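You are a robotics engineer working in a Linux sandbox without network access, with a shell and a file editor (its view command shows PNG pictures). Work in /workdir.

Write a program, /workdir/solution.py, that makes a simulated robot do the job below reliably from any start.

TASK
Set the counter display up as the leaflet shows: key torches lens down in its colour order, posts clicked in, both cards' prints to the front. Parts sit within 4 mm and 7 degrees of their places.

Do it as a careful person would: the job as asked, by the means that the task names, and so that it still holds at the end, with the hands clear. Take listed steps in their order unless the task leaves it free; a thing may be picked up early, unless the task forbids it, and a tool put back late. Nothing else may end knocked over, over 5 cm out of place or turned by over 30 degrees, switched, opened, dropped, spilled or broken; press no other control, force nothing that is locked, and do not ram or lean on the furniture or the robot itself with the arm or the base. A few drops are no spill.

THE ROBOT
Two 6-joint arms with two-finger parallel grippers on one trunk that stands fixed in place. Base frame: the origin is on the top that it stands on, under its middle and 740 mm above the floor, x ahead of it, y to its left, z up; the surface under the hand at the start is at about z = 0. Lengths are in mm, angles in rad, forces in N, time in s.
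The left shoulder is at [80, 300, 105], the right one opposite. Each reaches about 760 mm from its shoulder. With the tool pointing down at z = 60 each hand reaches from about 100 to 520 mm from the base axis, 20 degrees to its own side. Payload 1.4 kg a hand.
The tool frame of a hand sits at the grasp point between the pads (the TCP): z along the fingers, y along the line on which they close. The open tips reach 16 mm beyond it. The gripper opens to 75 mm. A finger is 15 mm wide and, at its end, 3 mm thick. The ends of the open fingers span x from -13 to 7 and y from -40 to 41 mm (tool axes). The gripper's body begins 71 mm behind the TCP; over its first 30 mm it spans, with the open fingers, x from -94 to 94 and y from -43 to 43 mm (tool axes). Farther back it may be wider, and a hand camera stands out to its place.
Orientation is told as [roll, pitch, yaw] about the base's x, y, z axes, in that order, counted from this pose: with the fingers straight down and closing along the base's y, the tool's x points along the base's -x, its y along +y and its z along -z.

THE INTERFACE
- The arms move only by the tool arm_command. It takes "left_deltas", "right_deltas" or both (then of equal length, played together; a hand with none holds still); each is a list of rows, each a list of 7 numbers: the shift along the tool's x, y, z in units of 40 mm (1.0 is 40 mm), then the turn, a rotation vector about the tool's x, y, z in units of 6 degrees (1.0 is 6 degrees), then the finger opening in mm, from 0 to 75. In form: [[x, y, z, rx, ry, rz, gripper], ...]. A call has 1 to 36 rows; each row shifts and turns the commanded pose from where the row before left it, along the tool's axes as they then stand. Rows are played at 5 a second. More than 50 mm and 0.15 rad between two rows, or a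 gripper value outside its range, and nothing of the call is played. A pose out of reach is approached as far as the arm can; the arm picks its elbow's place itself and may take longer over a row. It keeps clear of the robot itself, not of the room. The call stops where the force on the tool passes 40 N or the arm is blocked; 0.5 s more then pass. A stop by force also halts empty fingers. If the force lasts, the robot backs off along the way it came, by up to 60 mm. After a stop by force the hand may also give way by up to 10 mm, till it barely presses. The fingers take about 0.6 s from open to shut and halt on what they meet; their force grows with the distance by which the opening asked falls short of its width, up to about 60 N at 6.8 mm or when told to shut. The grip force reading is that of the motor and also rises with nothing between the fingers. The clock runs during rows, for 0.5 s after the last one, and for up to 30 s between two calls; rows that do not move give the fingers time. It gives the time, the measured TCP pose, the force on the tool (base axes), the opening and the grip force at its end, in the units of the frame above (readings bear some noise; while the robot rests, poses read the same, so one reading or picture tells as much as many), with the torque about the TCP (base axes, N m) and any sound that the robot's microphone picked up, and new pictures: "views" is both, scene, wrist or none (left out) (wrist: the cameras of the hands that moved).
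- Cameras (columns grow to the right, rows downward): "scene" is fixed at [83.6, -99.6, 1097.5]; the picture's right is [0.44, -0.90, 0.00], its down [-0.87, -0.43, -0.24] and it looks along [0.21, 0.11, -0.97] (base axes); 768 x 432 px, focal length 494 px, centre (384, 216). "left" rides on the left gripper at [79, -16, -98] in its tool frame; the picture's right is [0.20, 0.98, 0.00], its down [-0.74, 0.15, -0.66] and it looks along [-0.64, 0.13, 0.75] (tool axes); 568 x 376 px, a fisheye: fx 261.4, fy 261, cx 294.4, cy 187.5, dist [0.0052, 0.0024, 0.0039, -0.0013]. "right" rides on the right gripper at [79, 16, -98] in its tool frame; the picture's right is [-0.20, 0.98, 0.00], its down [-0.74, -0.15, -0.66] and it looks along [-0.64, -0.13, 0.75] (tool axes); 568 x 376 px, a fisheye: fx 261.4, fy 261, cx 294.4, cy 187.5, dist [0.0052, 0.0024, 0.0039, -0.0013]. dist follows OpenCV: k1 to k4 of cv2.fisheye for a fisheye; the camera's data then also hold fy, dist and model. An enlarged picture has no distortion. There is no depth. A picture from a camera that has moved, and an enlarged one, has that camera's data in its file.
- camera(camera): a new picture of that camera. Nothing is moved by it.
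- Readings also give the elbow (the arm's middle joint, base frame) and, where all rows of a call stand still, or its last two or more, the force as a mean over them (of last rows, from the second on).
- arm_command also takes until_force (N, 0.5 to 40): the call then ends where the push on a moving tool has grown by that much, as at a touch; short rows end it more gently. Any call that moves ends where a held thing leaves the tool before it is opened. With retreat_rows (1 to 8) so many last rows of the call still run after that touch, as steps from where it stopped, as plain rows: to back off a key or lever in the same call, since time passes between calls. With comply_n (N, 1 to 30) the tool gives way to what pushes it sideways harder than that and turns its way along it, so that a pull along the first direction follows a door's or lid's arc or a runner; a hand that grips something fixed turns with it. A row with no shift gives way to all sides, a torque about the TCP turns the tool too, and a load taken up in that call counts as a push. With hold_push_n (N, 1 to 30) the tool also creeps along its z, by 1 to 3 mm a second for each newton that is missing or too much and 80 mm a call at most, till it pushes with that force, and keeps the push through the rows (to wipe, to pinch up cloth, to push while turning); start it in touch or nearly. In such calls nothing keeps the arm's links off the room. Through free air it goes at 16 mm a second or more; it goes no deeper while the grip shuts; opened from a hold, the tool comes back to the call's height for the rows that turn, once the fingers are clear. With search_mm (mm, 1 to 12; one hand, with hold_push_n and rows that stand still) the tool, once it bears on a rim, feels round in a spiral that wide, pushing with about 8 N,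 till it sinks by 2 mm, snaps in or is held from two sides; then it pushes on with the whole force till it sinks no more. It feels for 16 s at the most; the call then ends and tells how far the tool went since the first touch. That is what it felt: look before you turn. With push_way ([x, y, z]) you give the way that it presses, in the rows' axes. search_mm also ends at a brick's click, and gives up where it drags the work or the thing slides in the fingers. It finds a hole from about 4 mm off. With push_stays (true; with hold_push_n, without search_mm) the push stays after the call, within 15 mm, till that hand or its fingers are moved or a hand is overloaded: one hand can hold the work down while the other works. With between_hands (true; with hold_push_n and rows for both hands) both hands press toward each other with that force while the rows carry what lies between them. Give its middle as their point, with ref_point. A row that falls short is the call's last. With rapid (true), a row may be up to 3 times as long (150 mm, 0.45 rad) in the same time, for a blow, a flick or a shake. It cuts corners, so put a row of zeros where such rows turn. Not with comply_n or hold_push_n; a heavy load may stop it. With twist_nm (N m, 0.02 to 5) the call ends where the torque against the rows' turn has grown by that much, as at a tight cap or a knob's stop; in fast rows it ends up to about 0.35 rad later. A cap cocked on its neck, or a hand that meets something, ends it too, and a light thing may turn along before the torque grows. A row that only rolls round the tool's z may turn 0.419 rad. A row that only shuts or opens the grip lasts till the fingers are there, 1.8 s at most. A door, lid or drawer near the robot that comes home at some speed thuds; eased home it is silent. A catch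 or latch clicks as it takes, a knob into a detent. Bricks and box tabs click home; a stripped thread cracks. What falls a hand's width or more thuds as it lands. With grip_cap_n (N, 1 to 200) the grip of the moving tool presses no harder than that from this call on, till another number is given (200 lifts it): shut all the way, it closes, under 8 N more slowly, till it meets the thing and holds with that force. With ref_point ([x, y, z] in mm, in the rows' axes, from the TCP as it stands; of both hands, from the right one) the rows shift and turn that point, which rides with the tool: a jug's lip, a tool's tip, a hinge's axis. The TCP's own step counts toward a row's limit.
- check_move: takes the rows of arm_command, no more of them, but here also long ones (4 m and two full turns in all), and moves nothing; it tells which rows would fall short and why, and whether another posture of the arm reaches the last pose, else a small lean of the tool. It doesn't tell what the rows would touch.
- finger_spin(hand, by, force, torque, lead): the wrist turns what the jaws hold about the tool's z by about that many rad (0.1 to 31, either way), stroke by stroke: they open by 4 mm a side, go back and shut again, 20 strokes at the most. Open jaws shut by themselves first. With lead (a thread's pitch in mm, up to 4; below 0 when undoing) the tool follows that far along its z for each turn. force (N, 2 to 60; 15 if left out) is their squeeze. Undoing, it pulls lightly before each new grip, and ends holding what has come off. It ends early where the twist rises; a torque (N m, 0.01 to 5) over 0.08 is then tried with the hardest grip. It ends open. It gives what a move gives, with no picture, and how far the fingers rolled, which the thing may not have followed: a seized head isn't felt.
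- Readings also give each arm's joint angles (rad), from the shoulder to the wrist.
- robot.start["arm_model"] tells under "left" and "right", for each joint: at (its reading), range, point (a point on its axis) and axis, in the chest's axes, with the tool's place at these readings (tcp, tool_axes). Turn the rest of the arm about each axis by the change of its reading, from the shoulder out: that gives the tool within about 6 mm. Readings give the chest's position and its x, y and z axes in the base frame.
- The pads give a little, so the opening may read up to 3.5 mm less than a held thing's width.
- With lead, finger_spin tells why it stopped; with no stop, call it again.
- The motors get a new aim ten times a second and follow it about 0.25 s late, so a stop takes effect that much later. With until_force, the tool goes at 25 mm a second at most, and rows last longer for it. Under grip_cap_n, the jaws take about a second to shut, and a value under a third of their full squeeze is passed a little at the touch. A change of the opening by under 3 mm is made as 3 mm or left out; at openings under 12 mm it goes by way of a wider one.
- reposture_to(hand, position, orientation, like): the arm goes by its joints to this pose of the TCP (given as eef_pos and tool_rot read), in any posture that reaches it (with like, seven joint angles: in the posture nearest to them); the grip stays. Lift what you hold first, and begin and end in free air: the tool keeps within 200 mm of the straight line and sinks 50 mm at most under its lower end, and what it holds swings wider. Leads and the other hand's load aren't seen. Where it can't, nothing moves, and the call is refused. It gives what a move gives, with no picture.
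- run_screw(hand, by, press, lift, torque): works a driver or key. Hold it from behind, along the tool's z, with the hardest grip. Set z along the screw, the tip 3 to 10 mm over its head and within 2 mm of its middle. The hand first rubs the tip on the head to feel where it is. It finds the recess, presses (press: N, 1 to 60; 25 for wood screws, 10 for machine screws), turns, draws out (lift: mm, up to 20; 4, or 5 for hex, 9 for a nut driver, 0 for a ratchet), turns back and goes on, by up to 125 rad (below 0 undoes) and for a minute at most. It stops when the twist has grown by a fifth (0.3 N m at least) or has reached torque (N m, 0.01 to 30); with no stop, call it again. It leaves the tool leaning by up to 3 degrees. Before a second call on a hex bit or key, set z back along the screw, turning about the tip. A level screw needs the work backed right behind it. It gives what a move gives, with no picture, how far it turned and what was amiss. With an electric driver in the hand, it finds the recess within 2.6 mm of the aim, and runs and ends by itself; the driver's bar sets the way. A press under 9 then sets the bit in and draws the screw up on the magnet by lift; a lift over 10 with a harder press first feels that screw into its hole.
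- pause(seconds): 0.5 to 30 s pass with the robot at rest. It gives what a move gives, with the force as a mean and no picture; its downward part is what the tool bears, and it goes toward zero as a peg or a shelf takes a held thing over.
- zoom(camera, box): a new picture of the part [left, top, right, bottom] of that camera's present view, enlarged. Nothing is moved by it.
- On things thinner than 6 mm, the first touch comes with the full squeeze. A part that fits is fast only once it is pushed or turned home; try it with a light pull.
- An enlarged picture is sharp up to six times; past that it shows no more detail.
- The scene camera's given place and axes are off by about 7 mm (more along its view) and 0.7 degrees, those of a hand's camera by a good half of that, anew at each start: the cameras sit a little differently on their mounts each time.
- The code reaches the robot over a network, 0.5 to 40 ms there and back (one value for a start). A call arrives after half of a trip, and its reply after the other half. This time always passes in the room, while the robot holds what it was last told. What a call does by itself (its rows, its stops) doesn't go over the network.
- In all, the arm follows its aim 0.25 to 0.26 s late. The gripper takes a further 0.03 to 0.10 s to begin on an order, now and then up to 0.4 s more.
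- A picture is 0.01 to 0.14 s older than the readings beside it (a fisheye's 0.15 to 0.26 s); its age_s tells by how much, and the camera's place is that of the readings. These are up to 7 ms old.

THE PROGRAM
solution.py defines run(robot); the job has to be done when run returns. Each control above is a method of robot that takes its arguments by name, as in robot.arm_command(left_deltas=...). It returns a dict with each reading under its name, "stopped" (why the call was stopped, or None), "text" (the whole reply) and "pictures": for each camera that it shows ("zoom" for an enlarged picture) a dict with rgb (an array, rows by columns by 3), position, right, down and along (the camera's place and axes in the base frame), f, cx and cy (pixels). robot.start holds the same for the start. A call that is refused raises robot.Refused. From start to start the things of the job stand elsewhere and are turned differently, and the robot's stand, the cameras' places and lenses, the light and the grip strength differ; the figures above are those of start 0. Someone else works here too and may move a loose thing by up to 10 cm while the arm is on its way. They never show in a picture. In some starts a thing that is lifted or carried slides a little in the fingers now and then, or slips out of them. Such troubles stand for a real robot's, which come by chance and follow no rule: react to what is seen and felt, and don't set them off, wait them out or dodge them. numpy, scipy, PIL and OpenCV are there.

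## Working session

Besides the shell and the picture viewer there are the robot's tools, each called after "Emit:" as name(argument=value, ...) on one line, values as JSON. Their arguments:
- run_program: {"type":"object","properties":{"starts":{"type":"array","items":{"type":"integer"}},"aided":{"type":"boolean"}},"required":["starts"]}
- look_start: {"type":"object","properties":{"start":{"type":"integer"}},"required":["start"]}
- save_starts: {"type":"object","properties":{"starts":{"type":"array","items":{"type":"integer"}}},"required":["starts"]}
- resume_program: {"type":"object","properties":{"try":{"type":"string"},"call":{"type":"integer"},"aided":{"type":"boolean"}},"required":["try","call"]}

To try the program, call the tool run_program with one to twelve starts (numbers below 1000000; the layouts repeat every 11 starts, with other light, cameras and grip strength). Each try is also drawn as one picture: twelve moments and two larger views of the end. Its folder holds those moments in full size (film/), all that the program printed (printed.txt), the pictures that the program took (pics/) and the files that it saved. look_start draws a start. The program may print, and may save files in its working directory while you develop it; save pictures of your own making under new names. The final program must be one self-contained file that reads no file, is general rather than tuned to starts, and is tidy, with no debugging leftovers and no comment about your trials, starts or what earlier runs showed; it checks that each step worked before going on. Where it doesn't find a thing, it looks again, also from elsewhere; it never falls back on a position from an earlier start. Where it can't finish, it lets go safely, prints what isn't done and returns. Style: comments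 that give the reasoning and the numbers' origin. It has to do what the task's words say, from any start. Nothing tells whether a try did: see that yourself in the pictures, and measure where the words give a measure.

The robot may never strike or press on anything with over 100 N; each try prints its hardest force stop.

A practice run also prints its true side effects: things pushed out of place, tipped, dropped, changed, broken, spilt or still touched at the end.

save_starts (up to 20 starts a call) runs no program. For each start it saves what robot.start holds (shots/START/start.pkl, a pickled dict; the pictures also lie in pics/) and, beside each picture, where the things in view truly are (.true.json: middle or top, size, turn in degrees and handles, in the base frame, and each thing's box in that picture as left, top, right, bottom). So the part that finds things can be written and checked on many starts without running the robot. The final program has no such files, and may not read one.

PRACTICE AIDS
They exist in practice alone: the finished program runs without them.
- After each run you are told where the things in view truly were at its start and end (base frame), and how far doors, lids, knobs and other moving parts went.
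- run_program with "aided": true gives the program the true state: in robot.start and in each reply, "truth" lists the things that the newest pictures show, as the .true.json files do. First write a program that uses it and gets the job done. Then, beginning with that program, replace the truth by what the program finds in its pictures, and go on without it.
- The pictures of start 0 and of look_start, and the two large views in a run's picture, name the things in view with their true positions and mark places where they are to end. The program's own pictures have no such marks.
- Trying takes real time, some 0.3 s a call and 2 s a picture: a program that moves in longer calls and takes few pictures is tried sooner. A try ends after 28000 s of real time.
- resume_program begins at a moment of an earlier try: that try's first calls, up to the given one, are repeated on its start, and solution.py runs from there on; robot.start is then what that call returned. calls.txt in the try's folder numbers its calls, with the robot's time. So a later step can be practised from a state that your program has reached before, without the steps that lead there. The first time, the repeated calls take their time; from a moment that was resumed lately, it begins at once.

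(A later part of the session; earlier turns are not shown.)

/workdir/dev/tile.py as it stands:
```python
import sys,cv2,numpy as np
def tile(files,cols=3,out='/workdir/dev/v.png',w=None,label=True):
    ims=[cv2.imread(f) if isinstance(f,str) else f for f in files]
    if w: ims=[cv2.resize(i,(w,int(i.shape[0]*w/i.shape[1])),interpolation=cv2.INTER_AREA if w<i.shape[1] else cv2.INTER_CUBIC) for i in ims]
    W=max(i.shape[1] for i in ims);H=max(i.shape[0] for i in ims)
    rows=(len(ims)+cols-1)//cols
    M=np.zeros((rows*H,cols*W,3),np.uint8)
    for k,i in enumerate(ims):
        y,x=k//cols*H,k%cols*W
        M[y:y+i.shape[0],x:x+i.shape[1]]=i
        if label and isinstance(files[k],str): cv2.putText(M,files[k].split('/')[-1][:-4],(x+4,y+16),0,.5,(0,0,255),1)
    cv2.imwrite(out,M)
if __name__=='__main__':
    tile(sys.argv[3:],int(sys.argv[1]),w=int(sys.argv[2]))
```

View /workdir/dev/v.png

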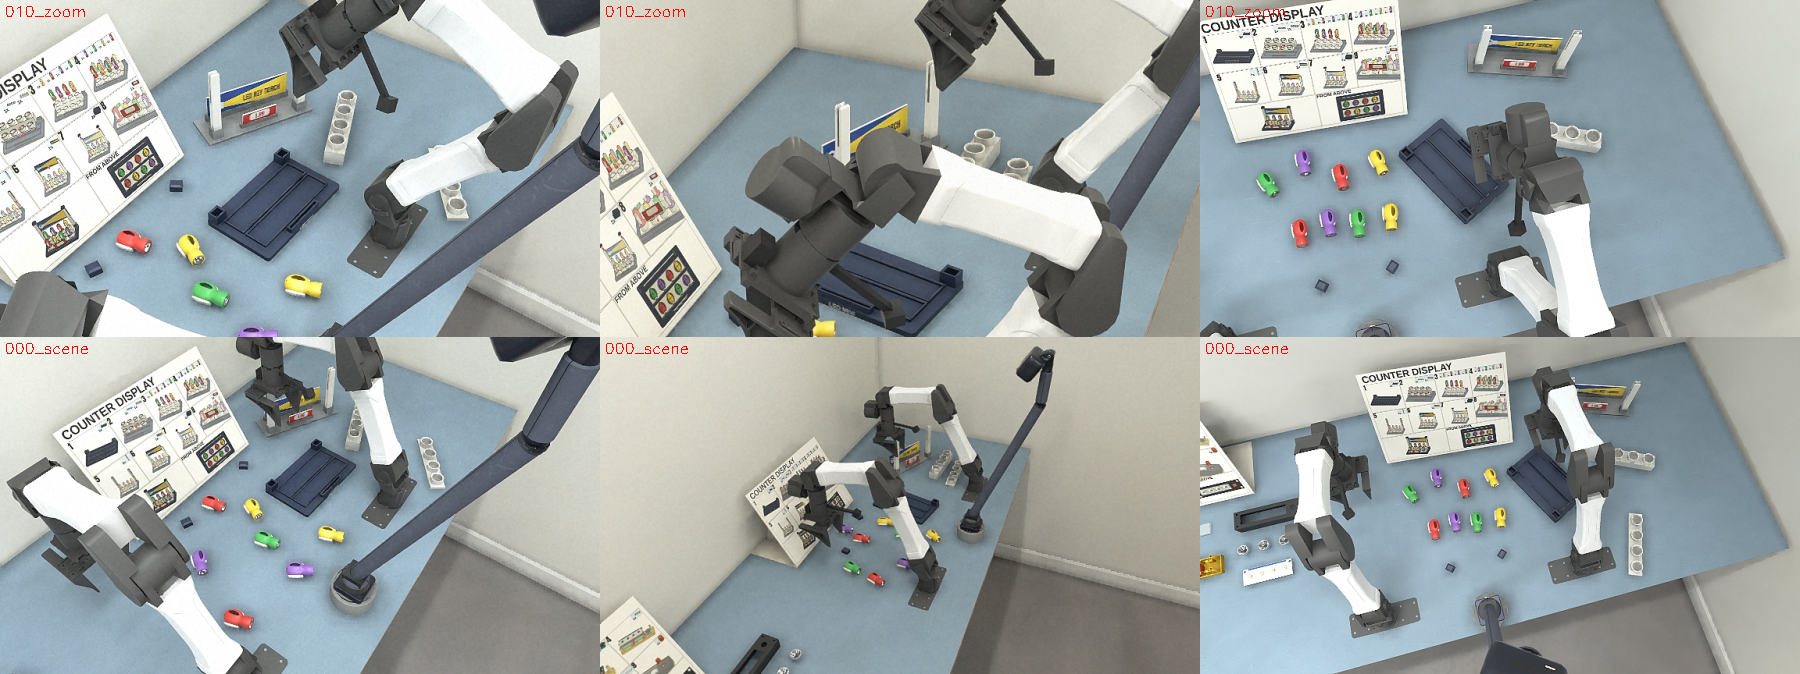

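```bash
cd /workdir && sed -n 1085,1262p runs/024_start3/log.txt | cut -c1-170 | grep -v "fit .*match 0.[89]" | head -120
```

```text
[310 c765 1582s]   fit right header card match 0.48 surprise 0 n 262 moved 0.3/0.0
[310 c765 1583s]   fit right header card match 0.47 surprise 0 n 260 moved 0.6/0.2
[310 c765 1583s]   fit right header card match 0.44 surprise 0 n 260 moved 3.8/1.1
[310 c765 1583s]   UNSEEN header card
[314 c770 1592s]   fit right base++++++++ match 0.75 surprise 1 n 1576 moved 0.5/0.1
[314 c770 1595s]   fit right base++++++++ match 0.76 surprise 0 n 1562 moved 0.5/0.1
[314 c770 1597s]   fit right base++++++++ match 0.76 surprise 0 n 1566 moved 0.6/0.1
[315 c771 1602s]   fit right header card match 0.28 surprise 0 n 303 moved 0.2/0.0
[315 c771 1603s]   fit right header card match 0.24 surprise 0 n 304 moved 0.6/0.4
[315 c771 1603s] DONE low step miss 0.5 0.1 vs truth [-0.9 -5.4 -0.7] yaw 179.5 tilt 0
[315 c771 1603s] DONE tall step miss 0.4 0.1 vs truth [-0.1 -5.9 -0.7] yaw 179.4 tilt 0
[315 c771 1603s] DONE green torch miss 0.4 0.9 vs truth [ 1.1 -4.8 -0.7]
[315 c771 1603s] DONE purple torch miss 0.4 0.4 vs truth [ 0.1 -5.2 -0.6]
[315 c771 1603s] DONE red torch miss 0.5 1.0 vs truth [ 0.6 -5.2 -0.6]
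[315 c771 1603s] DONE yellow torch miss 0.4 0.7 vs truth [ 0.6 -5.6 -0.6]
[315 c771 1603s] DONE red torch miss 0.5 1.0 vs truth [ 0.5 -4.3 -0.6]
[315 c771 1603s] DONE yellow torch miss 0.5 2.2 vs truth [-0.5 -4.8 -0.6]
[315 c771 1603s] DONE green torch miss 0.6 1.5 vs truth [-0.9 -5.3 -0.4]
[315 c771 1603s] DONE purple torch miss 0.7 2.0 vs truth [-0.4 -6.5 -0.5]
[315 c771 1603s] DONE post miss 0.1 0.2 vs truth [ 0.8 -5.  -0.5] yaw -0.8 tilt 0
[315 c771 1603s] DONE post miss 0.1 0.1 vs truth [191.5 -65.4  -0.5] yaw -0.5 tilt 0
[315 c771 1603s] PLAN header card right take cost 0.2 at (352 -223 98 | 3 1 -18) (-6 0 62 | 180 30 180)
[315 c771 1603s] > take right header card
[315 c771 1603s] > grip right header card
[316 c774 1622s]     glide right (341 -226 184 | 177 31 161) miss [-0.7 -0.1 -1.5] 0.3 F [2.1, 1.0, 1.7] open 17.5
[317 c775 1625s]   fit right base+ match 0.77 surprise 1 n 300 moved 3.0/0.2
[317 c775 1626s]   fit right base+ match 0.72 surprise 2 n 318 moved 8.4/1.1
[317 c775 1626s]   fit right header card match 0.68 surprise 0 n 184 moved 0.1/0.2
[317 c776 1628s]     glide right (346 -223 156 | 180 30 162) miss [-0.1 -0.6 -0.2] 0.5 F [0.4, 0.3, 1.6] open 17.5
[317 c778 1638s]   >> arm_command None ['heard: thud']
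[317 c778 1638s]     glide right (347 -223 240 | 179 31 162) miss [-1.3  0.  -3. ] 0.4 F [-2.9, -3.0, -3.9] open 2.5
[318 c779 1640s] STATE 779
[318 c779 1640s] PLAN header card right set in cost 0.0 at (351 -225 176 | 0 0 -18) 
[318 c779 1640s] > set_in right
[319 c781 1644s]   fit right base+++++++ match 0.77 surprise 1 n 1401 moved 1.4/0.2
[319 c781 1646s]   fit right base+++++++ match 0.69 surprise 0 n 1426 moved 3.0/0.3
[319 c781 1650s]   fit right base+++++++ match 0.78 surprise 0 n 1415 moved 1.4/0.3
[320 c783 1658s]     glide right (347 -222 236 | -180 31 163) miss [-0.4  0.8  1. ] 0.5 F [3.2, 2.2, 3.3] open 2.5
[320 c783 1658s] > second_eye right
[320 c784 1664s] > lower right
[320 c785 1665s]     glide right (347 -222 232 | -180 31 163) miss [-0.  -0.6  0.1] 0.3 F [2.3, 2.3, 3.0] open 2.5
[321 c786 1667s]   fit left base++ match 0.70 surprise 0 n 408 moved 0.7/0.1
[321 c786 1667s]   fit left base++ match 0.71 surprise 1 n 410 moved 3.7/1.1
[321 c786 1668s]   fit left base++ match 0.71 surprise 0 n 421 moved 5.7/1.6
[321 c786 1668s]   fit left header card match 0.75 surprise 17 n 339 moved 3.3/0.8
[322 c787 1671s]   fit right base++ match 0.73 surprise 11 n 766 moved 6.7/0.8
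[322 c787 1672s]   fit right header card match 0.39 surprise 0 n 220 moved 0.4/0.3
[322 c788 1675s]     glide right (346 -222 230 | -179 30 163) miss [ 0.  -0.5 -0.3] 0.4 F [-1.0, -0.4, 1.0] open 2.5
[323 c789 1677s]   fit left base++ match 0.73 surprise 4 n 444 moved 2.3/0.2
[323 c789 1677s]   fit left base++ match 0.72 surprise 0 n 446 moved 1.5/0.9
[324 c791 1683s]     glide right (347 -223 228 | -180 31 163) miss [-0.4  0.2 -1.2] 0.5 F [-0.9, 0.0, -1.4] open 2.5
[324 c792 1684s]     glide right (347 -223 228 | -180 31 163) miss [ 0.2 -0.2 -0.5] 0.2 F [-2.3, -0.5, -2.4] open 2.5
[324 c793 1685s]     glide right (347 -223 220 | -180 31 163) miss [-0.5 -0.2  0.6] 0.2 F [1.6, 1.7, 1.8] open 2.5
[324 c794 1687s]     glide right (347 -223 205 | -180 31 163) miss [-0.1  0.2  0.8] 0.3 F [4.1, 0.9, 3.5] open 2.5
[324 c795 1689s]     glide right (347 -223 190 | -180 31 163) miss [-0.  -0.4  0.3] 0.2 F [0.4, 0.8, 0.4] open 2.5
[324 c796 1692s]     glide right (347 -223 175 | -180 31 163) miss [-0.1 -0.3  1. ] 0.3 F [1.1, 0.0, 1.0] open 2.5
[324 c797 1694s]     glide right (347 -223 160 | -180 31 163) miss [ 0.  -0.6  0.7] 0.3 F [2.4, 1.2, 3.1] open 2.5
[324 c798 1695s]     glide right (347 -223 154 | -180 31 163) miss [0.3 0.3 1.7] 0.3 F [0.6, -0.4, 1.6] open 2.5
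[324 c798 1695s] < lower True
[324 c798 1695s] > let_go right
[324 c799 1697s]     glide right (347 -223 156 | -180 31 163) miss [-0.  -0.4  0.3] 0.1 F [-0.3, 0.5, -0.7] open 2.5
[324 c801 1700s]     glide right (338 -220 205 | -180 31 163) miss [ 0.2 -0.1  0.2] 0.4 F [-1.0, -1.6, -1.8] open 8.7
[326 c803 1704s] STATE 803
[326 c803 1704s] DONE header card miss 0.1 0.3 vs truth [ 0.1 -5.6 -0.1] yaw -0.7 tilt 0
[326 c803 1704s] DONE cap miss 0.4 0.2 vs truth [ 55.3  29.9 152.9] yaw -21.9 tilt 90
[326 c803 1704s] DONE cap miss 0.4 0.2 vs truth [ -0.2 145.7 154.9] yaw 46.5 tilt 90
[326 c803 1704s] DONE price card miss 0.5 0.3 vs truth [-0.7 -6.5 -0.5] yaw -0.8 tilt 0
[326 c803 1704s] > look_over
[327 c805 1713s]   fit right base++++++++ match 0.73 surprise 2 n 1771 moved 1.2/0.3
[327 c805 1718s]   fit right base++++++++ match 0.72 surprise 0 n 1795 moved 1.2/0.3
[327 c805 1723s]   fit right base++++++++ match 0.73 surprise 0 n 1789 moved 1.3/0.3
[341 c819 1744s]   fit right cap match 0.34 surprise 0 n 278 moved 0.2/0.0
[341 c819 1744s]   fit right cap match 0.42 surprise 2 n 279 moved 2.6/0.7
[341 c819 1744s]   fit right cap match 0.52 surprise 10 n 329 moved 17.4/2.5
[341 c819 1744s]   UNSEEN cap
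[342 c820 1746s]   fit right cap match 0.17 surprise 0 n 252 moved 0.5/0.0
[342 c820 1746s]   fit right cap match 0.18 surprise 1 n 251 moved 2.2/0.2
[342 c820 1746s]   fit right cap match 0.21 surprise 3 n 370 moved 9.8/3.8
[342 c820 1746s]   UNSEEN cap
[344 c823 1752s]   fit left base++++++++ match 0.76 surprise 12 n 1388 moved 4.7/0.3
[344 c823 1755s]   fit left base++++++++ match 0.78 surprise 2 n 1375 moved 4.9/0.3
[344 c823 1758s]   fit left base++++++++ match 0.78 surprise 1 n 1377 moved 5.0/0.3
[345 c824 1762s]   fit left cap match 0.22 surprise 2 n 415 moved 1.4/0.1
[345 c824 1762s]   fit left cap match 0.37 surprise 5 n 383 moved 7.9/0.8
[345 c824 1763s]   fit left cap match 0.22 surprise 0 n 417 moved 1.9/0.9
[345 c824 1763s]   UNSEEN cap
[346 c825 1764s]   fit left cap match 0.03 surprise 0 n 378 moved 0.1/0.0
[346 c825 1764s]   fit left cap match 0.11 surprise 6 n 369 moved 10.3/0.4
[346 c825 1764s]   fit left cap match 0.12 surprise 1 n 369 moved 10.3/0.6
[346 c825 1764s]   UNSEEN cap
[347 c827 1771s]   fit right base++++++++ match 0.68 surprise 4 n 1315 moved 2.4/0.4
[347 c827 1775s]   fit right base++++++++ match 0.67 surprise 1 n 1306 moved 2.4/0.5
[347 c827 1777s]   fit right base++++++++ match 0.68 surprise 0 n 1296 moved 2.5/0.5
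[348 c828 1782s]   fit right cap match 0.24 surprise 1 n 294 moved 0.8/0.1
[348 c828 1782s]   fit right cap match 0.28 surprise 1 n 293 moved 1.4/0.5
[348 c828 1782s]   fit right cap match 0.30 surprise 0 n 289 moved 1.7/2.6
[348 c828 1782s]   UNSEEN cap
[349 c829 1784s]   fit right cap match 0.25 surprise 1 n 308 moved 1.0/0.1
[349 c829 1784s]   fit right cap match 0.31 surprise 2 n 303 moved 3.5/0.7
[349 c829 1784s]   fit right cap match 0.29 surprise 12 n 309 moved 22.8/7.9
[349 c829 1784s]   UNSEEN cap
[349 c829 1784s] > lose cap
[349 c829 1784s] > lose cap
[349 c829 1784s] < look_over TROUBLE not seen in its seat: cap, cap
[349 c829 1784s] SAY not seen in its seat: cap, cap; trying again
[349 c829 1784s] DONE low step miss 0.5 0.1 vs truth [-1.1 -5.8 -0.7] yaw 179.4 tilt 0
[349 c829 1784s] DONE tall step miss 0.4 0.1 vs truth [-0.3 -6.4 -0.7] yaw 179.3 tilt 0
[349 c829 1784s] DONE green torch miss 0.4 0.9 vs truth [ 1.  -5.1 -0.7]
[349 c829 1784s] DONE purple torch miss 0.4 0.5 vs truth [-0.1 -5.6 -0.6]
[349 c829 1784s] DONE red torch miss 0.6 0.9 vs truth [ 0.5 -5.7 -0.6]
[349 c829 1784s] DONE yellow torch miss 0.4 0.6 vs truth [ 0.4 -6.1 -0.6]
[349 c829 1784s] DONE red torch miss 0.5 0.9 vs truth [ 0.3 -4.6 -0.6]
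[349 c829 1784s] DONE yellow torch miss 0.5 2.1 vs truth [-0.7 -5.1 -0.6]
[349 c829 1784s] DONE green torch miss 0.6 1.4 vs truth [-1.1 -5.7 -0.5]
[349 c829 1784s] DONE purple torch miss 0.7 1.8 vs truth [-0.6 -6.9 -0.5]
[349 c829 1784s] DONE post miss 0.1 0.2 vs truth [ 0.7 -5.3 -0.5] yaw -0.8 tilt 0
[349 c829 1784s] DONE post miss 0.1 0.2 vs truth [191.4 -66.   -0.5] yaw -0.5 tilt 0
[349 c829 1784s] DONE header card miss 0.3 0.2 vs truth [-0.1 -5.6 -0.3] yaw -0.8 tilt 0
[351 c831 1788s]   rec scene cap [ 206. -234.    8.] True match 0.98 colour 0.99 (194 -230 12 | -53 90 -38)
[353 c833 1806s] SAY no grasp brings the cap to its place; trying again
```

```bash
cd /workdir && grep -n "^\[31[0-5] " runs/024_start3/log.txt | grep fit | cut -c1-150; R=runs/024_start3; python3 dev/tile.py 2 800 $R/look/310.jpg $R/look/315.jpg $R/look/322.jpg $R/look/314.jpg; cat src/e_fit.py | sed -n 95,300p
```

```text
1088:[310 c765 1582s]   fit right header card match 0.48 surprise 0 n 262 moved 0.3/0.0
1089:[310 c765 1583s]   fit right header card match 0.47 surprise 0 n 260 moved 0.6/0.2
1090:[310 c765 1583s]   fit right header card match 0.44 surprise 0 n 260 moved 3.8/1.1
1092:[311 c766 1584s]   fit right cap match 0.96 surprise 0 n 306 moved 0.3/0.0
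1093:[312 c767 1585s]   fit right cap match 0.84 surprise 0 n 296 moved 0.5/0.0
1094:[312 c767 1585s]   fit right cap match 0.85 surprise 0 n 296 moved 0.7/0.2
1095:[313 c768 1587s]   fit right price card match 0.97 surprise 0 n 226 moved 0.1/0.1
1096:[314 c770 1592s]   fit right base++++++++ match 0.75 surprise 1 n 1576 moved 0.5/0.1
1097:[314 c770 1595s]   fit right base++++++++ match 0.76 surprise 0 n 1562 moved 0.5/0.1
1098:[314 c770 1597s]   fit right base++++++++ match 0.76 surprise 0 n 1566 moved 0.6/0.1
1099:[315 c771 1602s]   fit right header card match 0.28 surprise 0 n 303 moved 0.2/0.0
1100:[315 c771 1603s]   fit right header card match 0.24 surprise 0 n 304 moved 0.6/0.4
1101:[315 c771 1603s]   fit right header card match 0.96 surprise 1 n 279 moved 5.6/3.5
    """Points on the edges of a thing that a view should show, with the contrast expected across each."""

    def __init__(self, view, thing, outline=False, count=300):
        self.view, self.thing = view, thing
        shape, T = thing.shape, thing.pose
        facing = shape.faces[..., :3] @ apply(inv(T), view.camera.pose[:3, 3]) + shape.faces[..., 3] > 0
        sharp = (shape.faces[:, 0, :3] * shape.faces[:, 1, :3]).sum(1) < np.cos(24 * DEG)
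        edges = shape.edges[(facing[:, 0] != facing[:, 1]) | (facing[:, 0] & sharp)]
        ends = view.pixels(apply(T, shape.corners))[edges]
        length = np.minimum(norm(ends[:, 1] - ends[:, 0], axis=1), 2000)
        along = np.cumsum(length)
        at = np.arange(1.0, length.sum(), max(2.0, length.sum() / (20 * count)))
        k = np.searchsorted(along, at)
        edges, t = edges[k], ((along[k] - at) / length[k])[:, None]
        across = unit(ends[k, 1] - ends[k, 0])[:, ::-1] * [1, -1]
        points = shape.corners[edges[:, 0]] * t + shape.corners[edges[:, 1]] * (1 - t)
        depth = apply(inv(view.camera.pose) @ T, points)[:, 2]
        uv = view.pixels(apply(T, points))
        k = np.flatnonzero(view.holds(uv, 4) & (depth > 20))
        k = k[::max(1, len(k) // (3 * count))]
        # An edge shows where the two rays beside it meet different surfaces and nothing lies before it.
        scene = [thing] + [other for other in view.scene if other is not thing]
        beside = np.vstack([uv[k] - 0.4 * across[k], uv[k] + 0.4 * across[k]])
        (d0, d1), (o0, o1), (n0, n1), (c0, c1) = (np.split(a, 2) for a in view.cast(beside, scene))
        limit = depth[k] * (1 - 3 / view.f) - 0.4
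        shows = ((d0 > limit) & ((d1 > limit) & (o0 == 0) | (o1 == 0))) | ((d1 > limit) & (o0 == 0))
        crease = ((n0 * n1).sum(1) < np.cos(24 * DEG)) & (not (outline or shape.smooth))
        keep = np.flatnonzero(shows & ((c0 != c1) | crease))
        keep = keep[::max(1, round(len(keep) / count))]
        # Light comes from above: an upright face is about two thirds as bright as a level one.
        contrast, k = (LOG_COLOURS[c1] - LOG_COLOURS[c0] + 0.4 * (n1[:, 2:] - n0[:, 2:]))[keep], k[keep]
        # Shadows upset the brightness, so it is left aside where the hue changes enough.
        brightness = contrast.mean(1, keepdims=True)
        hue = contrast - brightness
        self.contrast = hue + brightness / (1 + (norm(hue, axis=1, keepdims=True) / 0.35) ** 4)
        # A weak contrast, like that of white and the table, may turn round in the hand's shadow.
        self.signed = (norm(hue, axis=1) > 0.3) | (norm(self.contrast, axis=1) > 0.6)
        # So may any edge of a crease, and the outline of a glossy thing, which mirrors what lies behind it.
        self.faint = (c0 == c1)[keep, None] | (shape.smooth and not outline)
        self.points, self.across, self.scale = points[k], across[k], depth[k] / view.f
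        self.target, self.weight = uv[k], np.zeros(len(k))
        # Points that alone fix some motion, like the few on a post's end, have more say than those on a long edge.
        size = norm(np.ptp(shape.box, axis=0)) / 2
        J = self.misses()[1] * self.scale[:, None] @ twist_map(T @ shift(*shape.centre)) / np.repeat([1, size], 3)
        leverage = (J @ inv(J.T @ J + np.eye(6)) * J).sum(1)
        self.say = 0.4 + 0.6 * len(k) * leverage / (leverage.sum() + 1e-9)

    def __len__(self):
        return len(self.points)

    def search(self, reach):
        """Finds the picture's edge for each point, within reach (mm) across the model's edge."""
        view = self.view
        uv = view.pixels(apply(self.thing.pose, self.points))
        reach = np.clip(reach / self.scale, 2.0, 90)[:, None]
        steps = np.arange(-np.ceil(reach.max()) - 2, np.ceil(reach.max()) + 2.1, 0.5)
        line = uv[:, None] + steps[:, None] * self.across[:, None]
        side = self.across[:, None, ::-1] * [1, -1]
        profile = sum(view.sample(line + s * side) for s in (-1.5, 0, 1.5)) / 3
        rise, steps = profile[:, 4:] - profile[:, :-4], steps[2:-2]
        expected = norm(self.contrast, axis=1, keepdims=True)
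        strength = np.where(self.signed[:, None], (rise * unit(self.contrast)[:, None]).sum(2), norm(rise, axis=2))
        strength = np.maximum(strength, 0.5 * self.faint * norm(rise, axis=2))
        # Contrast beyond what is expected earns nothing, so a foreign edge nearby does not win by it.
        score = np.minimum(strength, 0.5 * np.maximum(expected, 0.4)) * np.exp(-(steps / reach) ** 2)
        peak = (strength >= np.roll(strength, 1, 1)) & (strength > np.roll(strength, -1, 1))
        score *= peak & (np.abs(steps) <= reach) & view.holds(line[:, 2:-2], 1)
        best, i = np.clip(score.argmax(1), 1, len(steps) - 2), np.arange(len(uv))
        a, b, c = strength[i, best - 1], strength[i, best], strength[i, best + 1]
        offset = steps[best] + np.clip(0.25 * (c - a) / np.maximum(2 * b - a - c, 1e-6), -0.3, 0.3)
        self.target = uv + offset[:, None] * self.across
        grain = np.minimum(3 / np.exp(profile[i, best + 2].mean(1)), 0.04)
        self.weight = (score[i, best] > 0) * np.clip((b - grain - 0.08 * (expected * ~self.faint)[:, 0]) / (2 * grain), 0, 1)

    def projection(self):
        """The points' pixels, and how those move with a twist of the thing (points x 2 x 6)."""
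        C, points = self.view.camera.pose, apply(self.thing.pose, self.points)
        c = apply(inv(C), points)
        xy = c[:, :2] / c[:, 2:]
        g = (C[:3, :2].T - xy[:, :, None] * C[:3, 2]) * self.view.f / c[:, 2:, None]
        return xy * self.view.f + self.view.centre, np.concatenate([g, np.cross(points[:, None], g)], 2)

    def misses(self):
        uv, J = self.projection()
        return ((uv - self.target) * self.across).sum(1), (J * self.across[:, :, None]).sum(1)

    def equations(self, width):
        """The normal equations for the twist; points more than width (mm) off their edge count little."""
        miss, J = self.misses()
        w = self.weight / (1 + (miss / (0.4 + width / self.scale)) ** 2) ** 2
        # A point is good to half a pixel and 0.25 mm, but neighbours err alike: all count as 25 at the most.
        w *= np.minimum(1, 25 * self.say / len(self)) / (0.25 + (0.25 / self.scale) ** 2)
        return J.T @ (J * w[:, None]), J.T @ (w * miss)

    def agreement(self):
        """For each point: does it lie on an edge of the picture?"""
        return (self.weight > 0.3) & (np.abs(self.misses()[0]) < 0.8 + (0.7 if self.thing.shape.smooth else 0.4) / self.scale)


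class Fit:
    """The belief's errors that bring some things onto a view's edges. The belief takes them only on accept."""

    def __init__(self, view, things, covariance):
        self.view, self.things, self.P = view, things, covariance
        self.belief = view.camera.belief
        self.start = self.x = self.belief.x.copy()
        self.marks, self.match, self.surprise = [], 0.0, 0.0

    def mark(self, outline, count):
        self.marks = [m for m in (Marks(self.view, thing, outline, count) for thing in self.things) if len(m) > 5]
        # A part in its seat, beside others of its colour, may show little but its creases.
        if outline and sum(map(len, self.marks)) < 30:
            return self.mark(False, count)
        if self.marks:
            self.A = np.vstack([m.thing.twists() - self.view.camera.twists() for m in self.marks])
        return bool(self.marks)

    def gathered(self, name):
        return np.concatenate([getattr(m, name) for m in self.marks])

    def update(self, P):
        """The Kalman step from the start, under the covariance P: new errors, new covariance's loss, gain."""
        PA = P @ self.A.T
        S = self.A @ PA
        K = inv(np.eye(len(S)) + self.H @ S)
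        return self.start + PA @ (K @ self.pull), (PA, K), self.pull @ S @ K @ self.pull

    def refine(self, x, reaches, count=300):
        """Wide searches use only edges between colours, which cannot be mistaken for a rib beside them."""
        self.belief.x, self.match = x.copy(), 0.0
        for reach in reaches:
            if not self.mark(reach > 1.6, count):
                break
            for widths in ((0.6, 0.3), (0.3, 0.2)):
                for m in self.marks:
                    m.search(reach)
                for width in widths:
                    H, g = zip(*[m.equations(width * reach) for m in self.marks])
                    self.H = block_diag(*H)
                    self.pull = self.H @ self.A @ (self.belief.x - self.start) - np.concatenate(g)
                    self.belief.x, (_, K), _ = self.update(self.P)
        else:
            hits = np.concatenate([m.agreement() for m in self.marks])
            across, say = self.gathered("across"), self.gathered("say")
            # A long part that has slid along itself still meets its long edges, so the worst direction counts.
            missed = np.linalg.eigvals(inv(across.T @ across + 5 * np.eye(2)) @ across[~hits].T @ across[~hits]).real.max()
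            self.match = min(say @ hits / (len(hits) + 6), 1.1 - missed)
            self.surprise = (K @ self.pull) @ self.A @ (self.belief.x - self.start)
        self.x, self.belief.x = self.belief.x, self.start.copy()
        return self.worth

    @property
    def worth(self):
        return self.match - 0.004 * self.surprise

    def seek(self, tries=4):
        """Tries a grid over what the covariance allows, and refines the best few of its points."""
        if not self.mark(True, 120):
            return self
        uv, J = zip(*[m.projection() for m in self.marks])
        uv, scale = np.vstack(uv), self.gathered("scale")
        root = np.linalg.cholesky(self.P + np.diag(1e-6 * np.diag(self.P) + 1e-14))
        J = np.concatenate([j @ a for j, a in zip(J, np.split(self.A @ root, len(J)))])
        # Only a few mixtures of the errors move the picture much; the grid runs along those.
        _, size, modes = np.linalg.svd((J * scale[:, None, None]).reshape(-1, len(root)), full_matrices=False)
        size, modes = np.maximum(size[:6] / np.sqrt(len(uv)), 1e-6), modes[:6]
        pitch = max(1.5, 1.5 * np.median(scale))
        while np.prod(2 * np.floor(2.6 * size / pitch) + 1) > 20000:
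            pitch *= 1.1
        grid = np.array(list(itertools.product(*[np.arange(-(2.6 * s // pitch), 2.6 * s // pitch + 1) * pitch / s for s in size])))
        grid, J = grid[norm(grid, axis=1) < 3], J @ modes.T
        less = max(1.0, 0.4 * pitch / np.median(scale))
        small = cv2.resize(self.view.log, None, fx=1 / less, fy=1 / less, interpolation=cv2.INTER_AREA)
        slope = np.concatenate(np.gradient(cv2.GaussianBlur(small, (0, 0), 1.5), axis=(1, 0)), 2) * 1.5 * np.sqrt(2 * np.pi)
        slope = np.pad(slope, ((1, 1), (1, 1), (0, 0)))
        contrast, across, say, signed = map(self.gathered, ("contrast", "across", "say", "signed"))
        want = contrast / np.maximum(0.6 * (contrast ** 2).sum(1, keepdims=True), 0.05)
        want = (across[:, :, None] * want[:, None]).reshape(-1, 6).astype(np.float32)
        score = -0.004 * (grid ** 2).sum(1)
        for part in np.array_split(np.arange(len(grid)), 1 + len(grid) // 1000):
            at = ((uv + np.tensordot(grid[part], J, (1, 2)) + 0.5) / less + 1).astype(int)
            seen = slope[at[..., 1].clip(0, len(slope) - 1), at[..., 0].clip(0, slope.shape[1] - 1)]
            met = np.einsum("gpc,pc->gp", seen, want)
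            score[part] += np.where(signed, met, np.abs(met)).clip(-0.3, 1) @ say / len(say)
        reaches = [r for r in (2 * pitch, pitch) if r > 2.5] + [2.5, 1.5, 0.8]
        best = (self.refine(self.start, reaches, 150), self.x)
        for _ in range(tries):
            if best[0] > 0.88 or not np.isfinite(score.max()):
                break
            step = grid[score.argmax()]
            score[norm((grid - step) * size, axis=1) < 2.1 * pitch] = -np.inf
            worth = self.refine(self.start + root @ (step @ modes), reaches, 150)
            if worth > best[0]:
                best = (worth, self.x)
        self.refine(best[1], (1.2, 0.7))
        return self

    def accept(self):
        """Keeps the result. Things are taken to have stayed put unless the picture speaks against it."""
        belief = self.belief
        stayed = self.update(self.P)[2] - self.update(belief.P)[2] < 16
        P = belief.P if stayed else self.P
        belief.x, (PA, K), _ = self.update(P)
        P = P - PA @ K @ self.H @ PA.T
        belief.P = (P + P.T) / 2
        return stayed
```

View /workdir/dev/v.png

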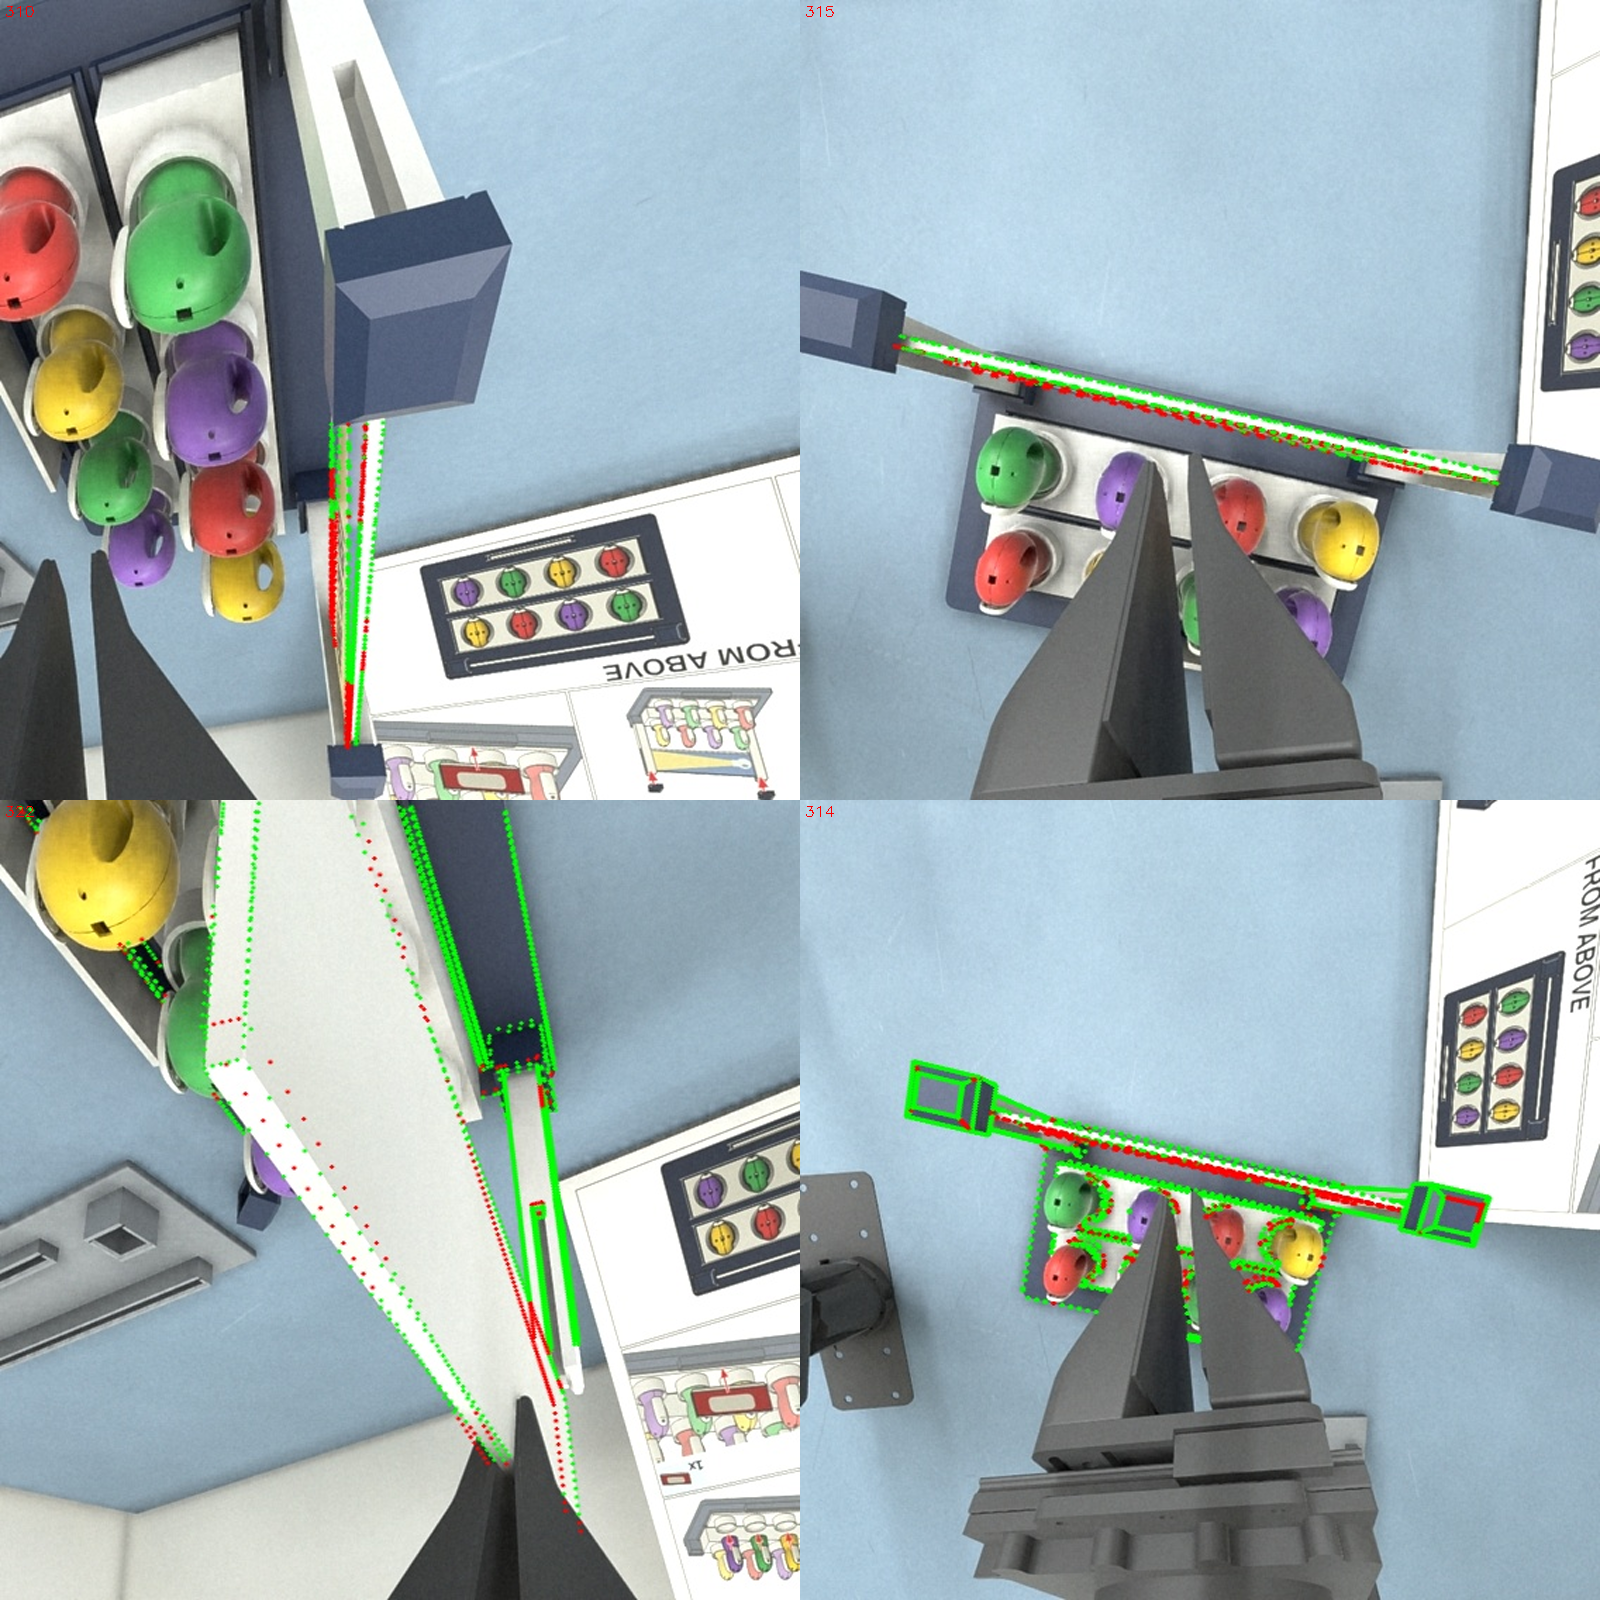

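```bash
cd /workdir && grep -n "PLAN\|TROUBLE\|DONE post\|>>\|> move\|> draw" runs/024_start5/log.txt | sed -n '/^8[0-9][0-9]:/,$p' | cut -c1-230 | head -40; echo; grep -n "PLAN\|TROUBLE\|DONE post\|>>\|> move\|> draw" runs/024_start9/log.txt | sed -n '/^[789][0-9][0-9]:/,$p' | cut -c1-200 | head -24; grep -h "^.*base True" runs/024_start*/log.txt | cut -c1-120
```

```text
833:[231 c623 1312s]   >> arm_command None ['heard: snap']
847:[233 c629 1325s] DONE post miss 0.0 0.1 vs truth [-0.1  2.4 -0.5] yaw -179.6 tilt 0
848:[233 c629 1325s] PLAN post right take cost 5.9 at (537 -651 6 | -0 -0 -61) (-7 0 140 | 180 60 180)
863:[235 c640 1338s] PLAN post right set in cost 2.8 at (536 -650 37 | 0 1 -61) 
896:[240 c662 1381s]   >> arm_command None ["right hand out of reach, approached as far as the arm can: row 2 (row 2: the arm would meet the robot's body; short by 4.0 mm and 0.017 rad)"]
898:[240 c663 1383s] < press_home TROUBLE the right arm stopped short: out of reach
899:[240 c663 1383s] < set_in TROUBLE the right arm stopped short: out of reach
901:[240 c663 1384s] PLAN post right set in cost 9.4 at (241 -382 7 | 0 1 14) 
952:[246 c695 1472s] < lower TROUBLE the right arm cannot reach a pose
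953:[246 c695 1472s] < set_in TROUBLE the right arm cannot reach a pose
955:[246 c695 1477s] PLAN post right hand over cost 13.5 at (210 -381 24 | -1 -3 8) 
982:[250 c716 1539s] PLAN post left hand over cost 7.6 at (222 19 101 | 57 24 32) 
1004:[253 c736 1572s] < grip TROUBLE the fingers shut to 0 mm on the post, not to 14 mm
1005:[253 c736 1572s] < hand_over TROUBLE the fingers shut to 0 mm on the post, not to 14 mm
1007:[253 c736 1573s] PLAN post left hand over cost 8.0 at (273 113 130 | 60 -6 18) 
1027:[256 c753 1601s]   >> arm_command stopped in row 2 (right hand): the held thing left the tool; the commanded pose is now the measured one ['stopped in row 2 (right hand): the held thing left the tool; the commanded pose is no
1028:[256 c753 1601s] < grip TROUBLE the right arm stopped short: stopped in row 2 (right hand): the held thing left the tool; the commanded pose is now the measured one
1029:[256 c753 1601s] < hand_over TROUBLE the right arm stopped short: stopped in row 2 (right hand): the held thing left the tool; the commanded pose is now the measured one
1031:[256 c753 1602s] PLAN post left hand over cost 9.4 at (339 74 63 | 48 -29 -26) 
1049:[260 c768 1633s] PLAN post right set in cost 4.4 at (126 67 65 | 69 34 14) 
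1084:[266 c792 1692s]   >> arm_command None ['heard: snap']
1096:[268 c798 1706s] DONE post miss 0.0 0.1 vs truth [-197.1  -29.2   -0.5] yaw -178.9 tilt 0
1097:[268 c798 1706s] > draw_rack_near
1099:[268 c798 1709s] > move rack
1100:[268 c798 1709s] < move TROUBLE no way to move the rack
1103:[268 c798 1714s] > move rack
1104:[268 c798 1714s] < move TROUBLE no way to move the rack
1107:[268 c798 1717s] > move rack
1108:[268 c798 1717s] < move TROUBLE no way to move the rack
1111:[268 c798 1720s] > move rack
1112:[268 c798 1720s] < move TROUBLE no way to move the rack
1125:[268 c798 1730s] < complete TROUBLE the header card could not be brought to its place

723:[199 c553 1368s] PLAN purple torch left take cost 7.8 at (237 542 13 | 101 -75 80) (8 2 5 | 0 78 -165)
737:[202 c565 1385s] PLAN purple torch left hand over cost 6.8 at (237 540 42 | 102 -74 80) 
752:[206 c578 1417s] PLAN purple torch right set in cost 0.0 at (245 104 119 | -36 -55 85) 
822:[226 c621 1500s] PLAN post left take cost 2.4 at (428 29 6 | 0 -0 -70) (0 -6 141 | 180 48 -90)
835:[229 c631 1516s] PLAN post left set in cost 0.0 at (427 30 41 | -0 -1 -70) 
868:[232 c651 1556s]   >> arm_command stopped in row 9 (left hand): the arm was blocked; the commanded pose is now the measured one ['heard: snap', 'stops so far: 1', 'stopped in row 9 (left hand): th
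869:[232 c652 1559s]   >> arm_command None ['stops so far: 1']
872:[232 c653 1560s]   >> arm_command None ['stops so far: 1']
874:[232 c654 1561s]   >> arm_command None ['stops so far: 1']
875:[232 c655 1563s]   >> arm_command None ['stops so far: 1']
880:[233 c656 1564s] DONE post miss 0.0 0.0 vs truth [-9.1 -0.3 -0.5] yaw -0.2 tilt 0
881:[233 c656 1564s] PLAN post right take cost 3.2 at (498 -159 6 | 0 -0 -70) (0 -7 140 | 180 60 -90)
884:[233 c657 1566s]   >> arm_command None ['stops so far: 1']
885:[233 c658 1567s]   >> arm_command None ['stops so far: 1']
889:[234 c660 1569s]   >> arm_command None ['stops so far: 1']
891:[234 c661 1569s]   >> arm_command None ['stops so far: 1']
893:[234 c662 1571s]   >> arm_command None ['stops so far: 1']
894:[234 c663 1573s]   >> arm_command None ['stops so far: 1']
898:[235 c664 1575s] PLAN post right set in cost 0.0 at (493 -160 35 | -2 -0 -70) 
900:[235 c665 1579s]   >> arm_command None ['stops so far: 1']
902:[236 c667 1582s]   >> arm_command None ['stops so far: 1']
904:[236 c668 1583s]   >> arm_command None ['stops so far: 1']
913:[237 c670 1586s]   >> arm_command None ['stops so far: 1']
915:[237 c671 1587s]   >> arm_command None ['stops so far: 1']
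[38 c49 170s] base True (354 -90 -0 | 0 0 92) vs truth [58.4 30.2 -0. ] yaw -0.6 tilt 0
[305 c801 1736s] base True (289 -117 -0 | -0 0 10) vs truth [-3.2 -5.4 -0. ] yaw -0.1 tilt 0
[36 c47 143s] base True (367 -113 -0 | -0 0 3) vs truth [ 5.4 -5.5 -0. ] yaw -0.7 tilt 0
[297 c872 1835s] base True (334 -150 0 | -0 0 -1) vs truth [ 4.5 -6.6  0. ] yaw -1.3 tilt 0
[57 c76 241s] base True (338 -277 -0 | -0 0 27) vs truth [-2.3 -3.8 -0. ] yaw -0.4 tilt 0
[56 c72 229s] base True (266 -273 -0 | -0 0 -12) vs truth [-3.1 -0.3 -0. ] yaw -0.2 tilt 0
[306 c854 1832s] base True (267 -273 -0 | -0 0 -12) vs truth [-1.9  0.2 -0. ] yaw -0.1 tilt 0
[73 c96 262s] base True (277 -277 -0 | -0 -0 -54) vs truth [-1.3 -4.3 -0. ] yaw -0.2 tilt 0
[353 c835 1934s] base True (334 -281 -0 | -0 0 -18) vs truth [ 0.1 -6.  -0. ] yaw -0.7 tilt 0
[39 c51 170s] base True (177 106 -0 | 0 0 83) vs truth [-4.6 -1.3 -0. ] yaw 0.2 tilt 0
[303 c878 1908s] base True (263 -143 -0 | -0 -0 3) vs truth [-3.7 -1.  -0. ] yaw 0.2 tilt 0
[71 c92 297s] base True (258 -277 -0 | -0 0 -126) vs truth [-2.5  1.1 -0. ] yaw 0.3 tilt 0
[268 c800 1742s] base True (284 -301 -0 | -0 0 -170) vs truth [-0.1  4.5 -0. ] yaw 1.1 tilt 0
[47 c62 185s] base True (351 -271 -0 | -0 -0 164) vs truth [-7.4 -1.1 -0. ] yaw -0.0 tilt 0
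[266 c937 2011s] base True (348 -282 0 | -0 -0 -173) vs truth [-10.    0.2   0. ] yaw 0.0 tilt 0
[71 c91 319s] base True (267 -240 -0 | -0 -0 -93) vs truth [-3.3 -1.7 -0. ] yaw -0.6 tilt 0
[65 c82 314s] base True (275 -79 0 | -0 -0 169) vs truth [-12.7   0.2   0. ] yaw 0.1 tilt 0
[48 c62 202s] base True (378 214 -0 | -0 -0 -85) vs truth [-7.  -3.4 -0. ] yaw -0.3 tilt 0
[239 c684 1662s] base True (376 216 -0 | -0 -0 -85) vs truth [-9.7 -0.8 -0. ] yaw -0.2 tilt 0
```

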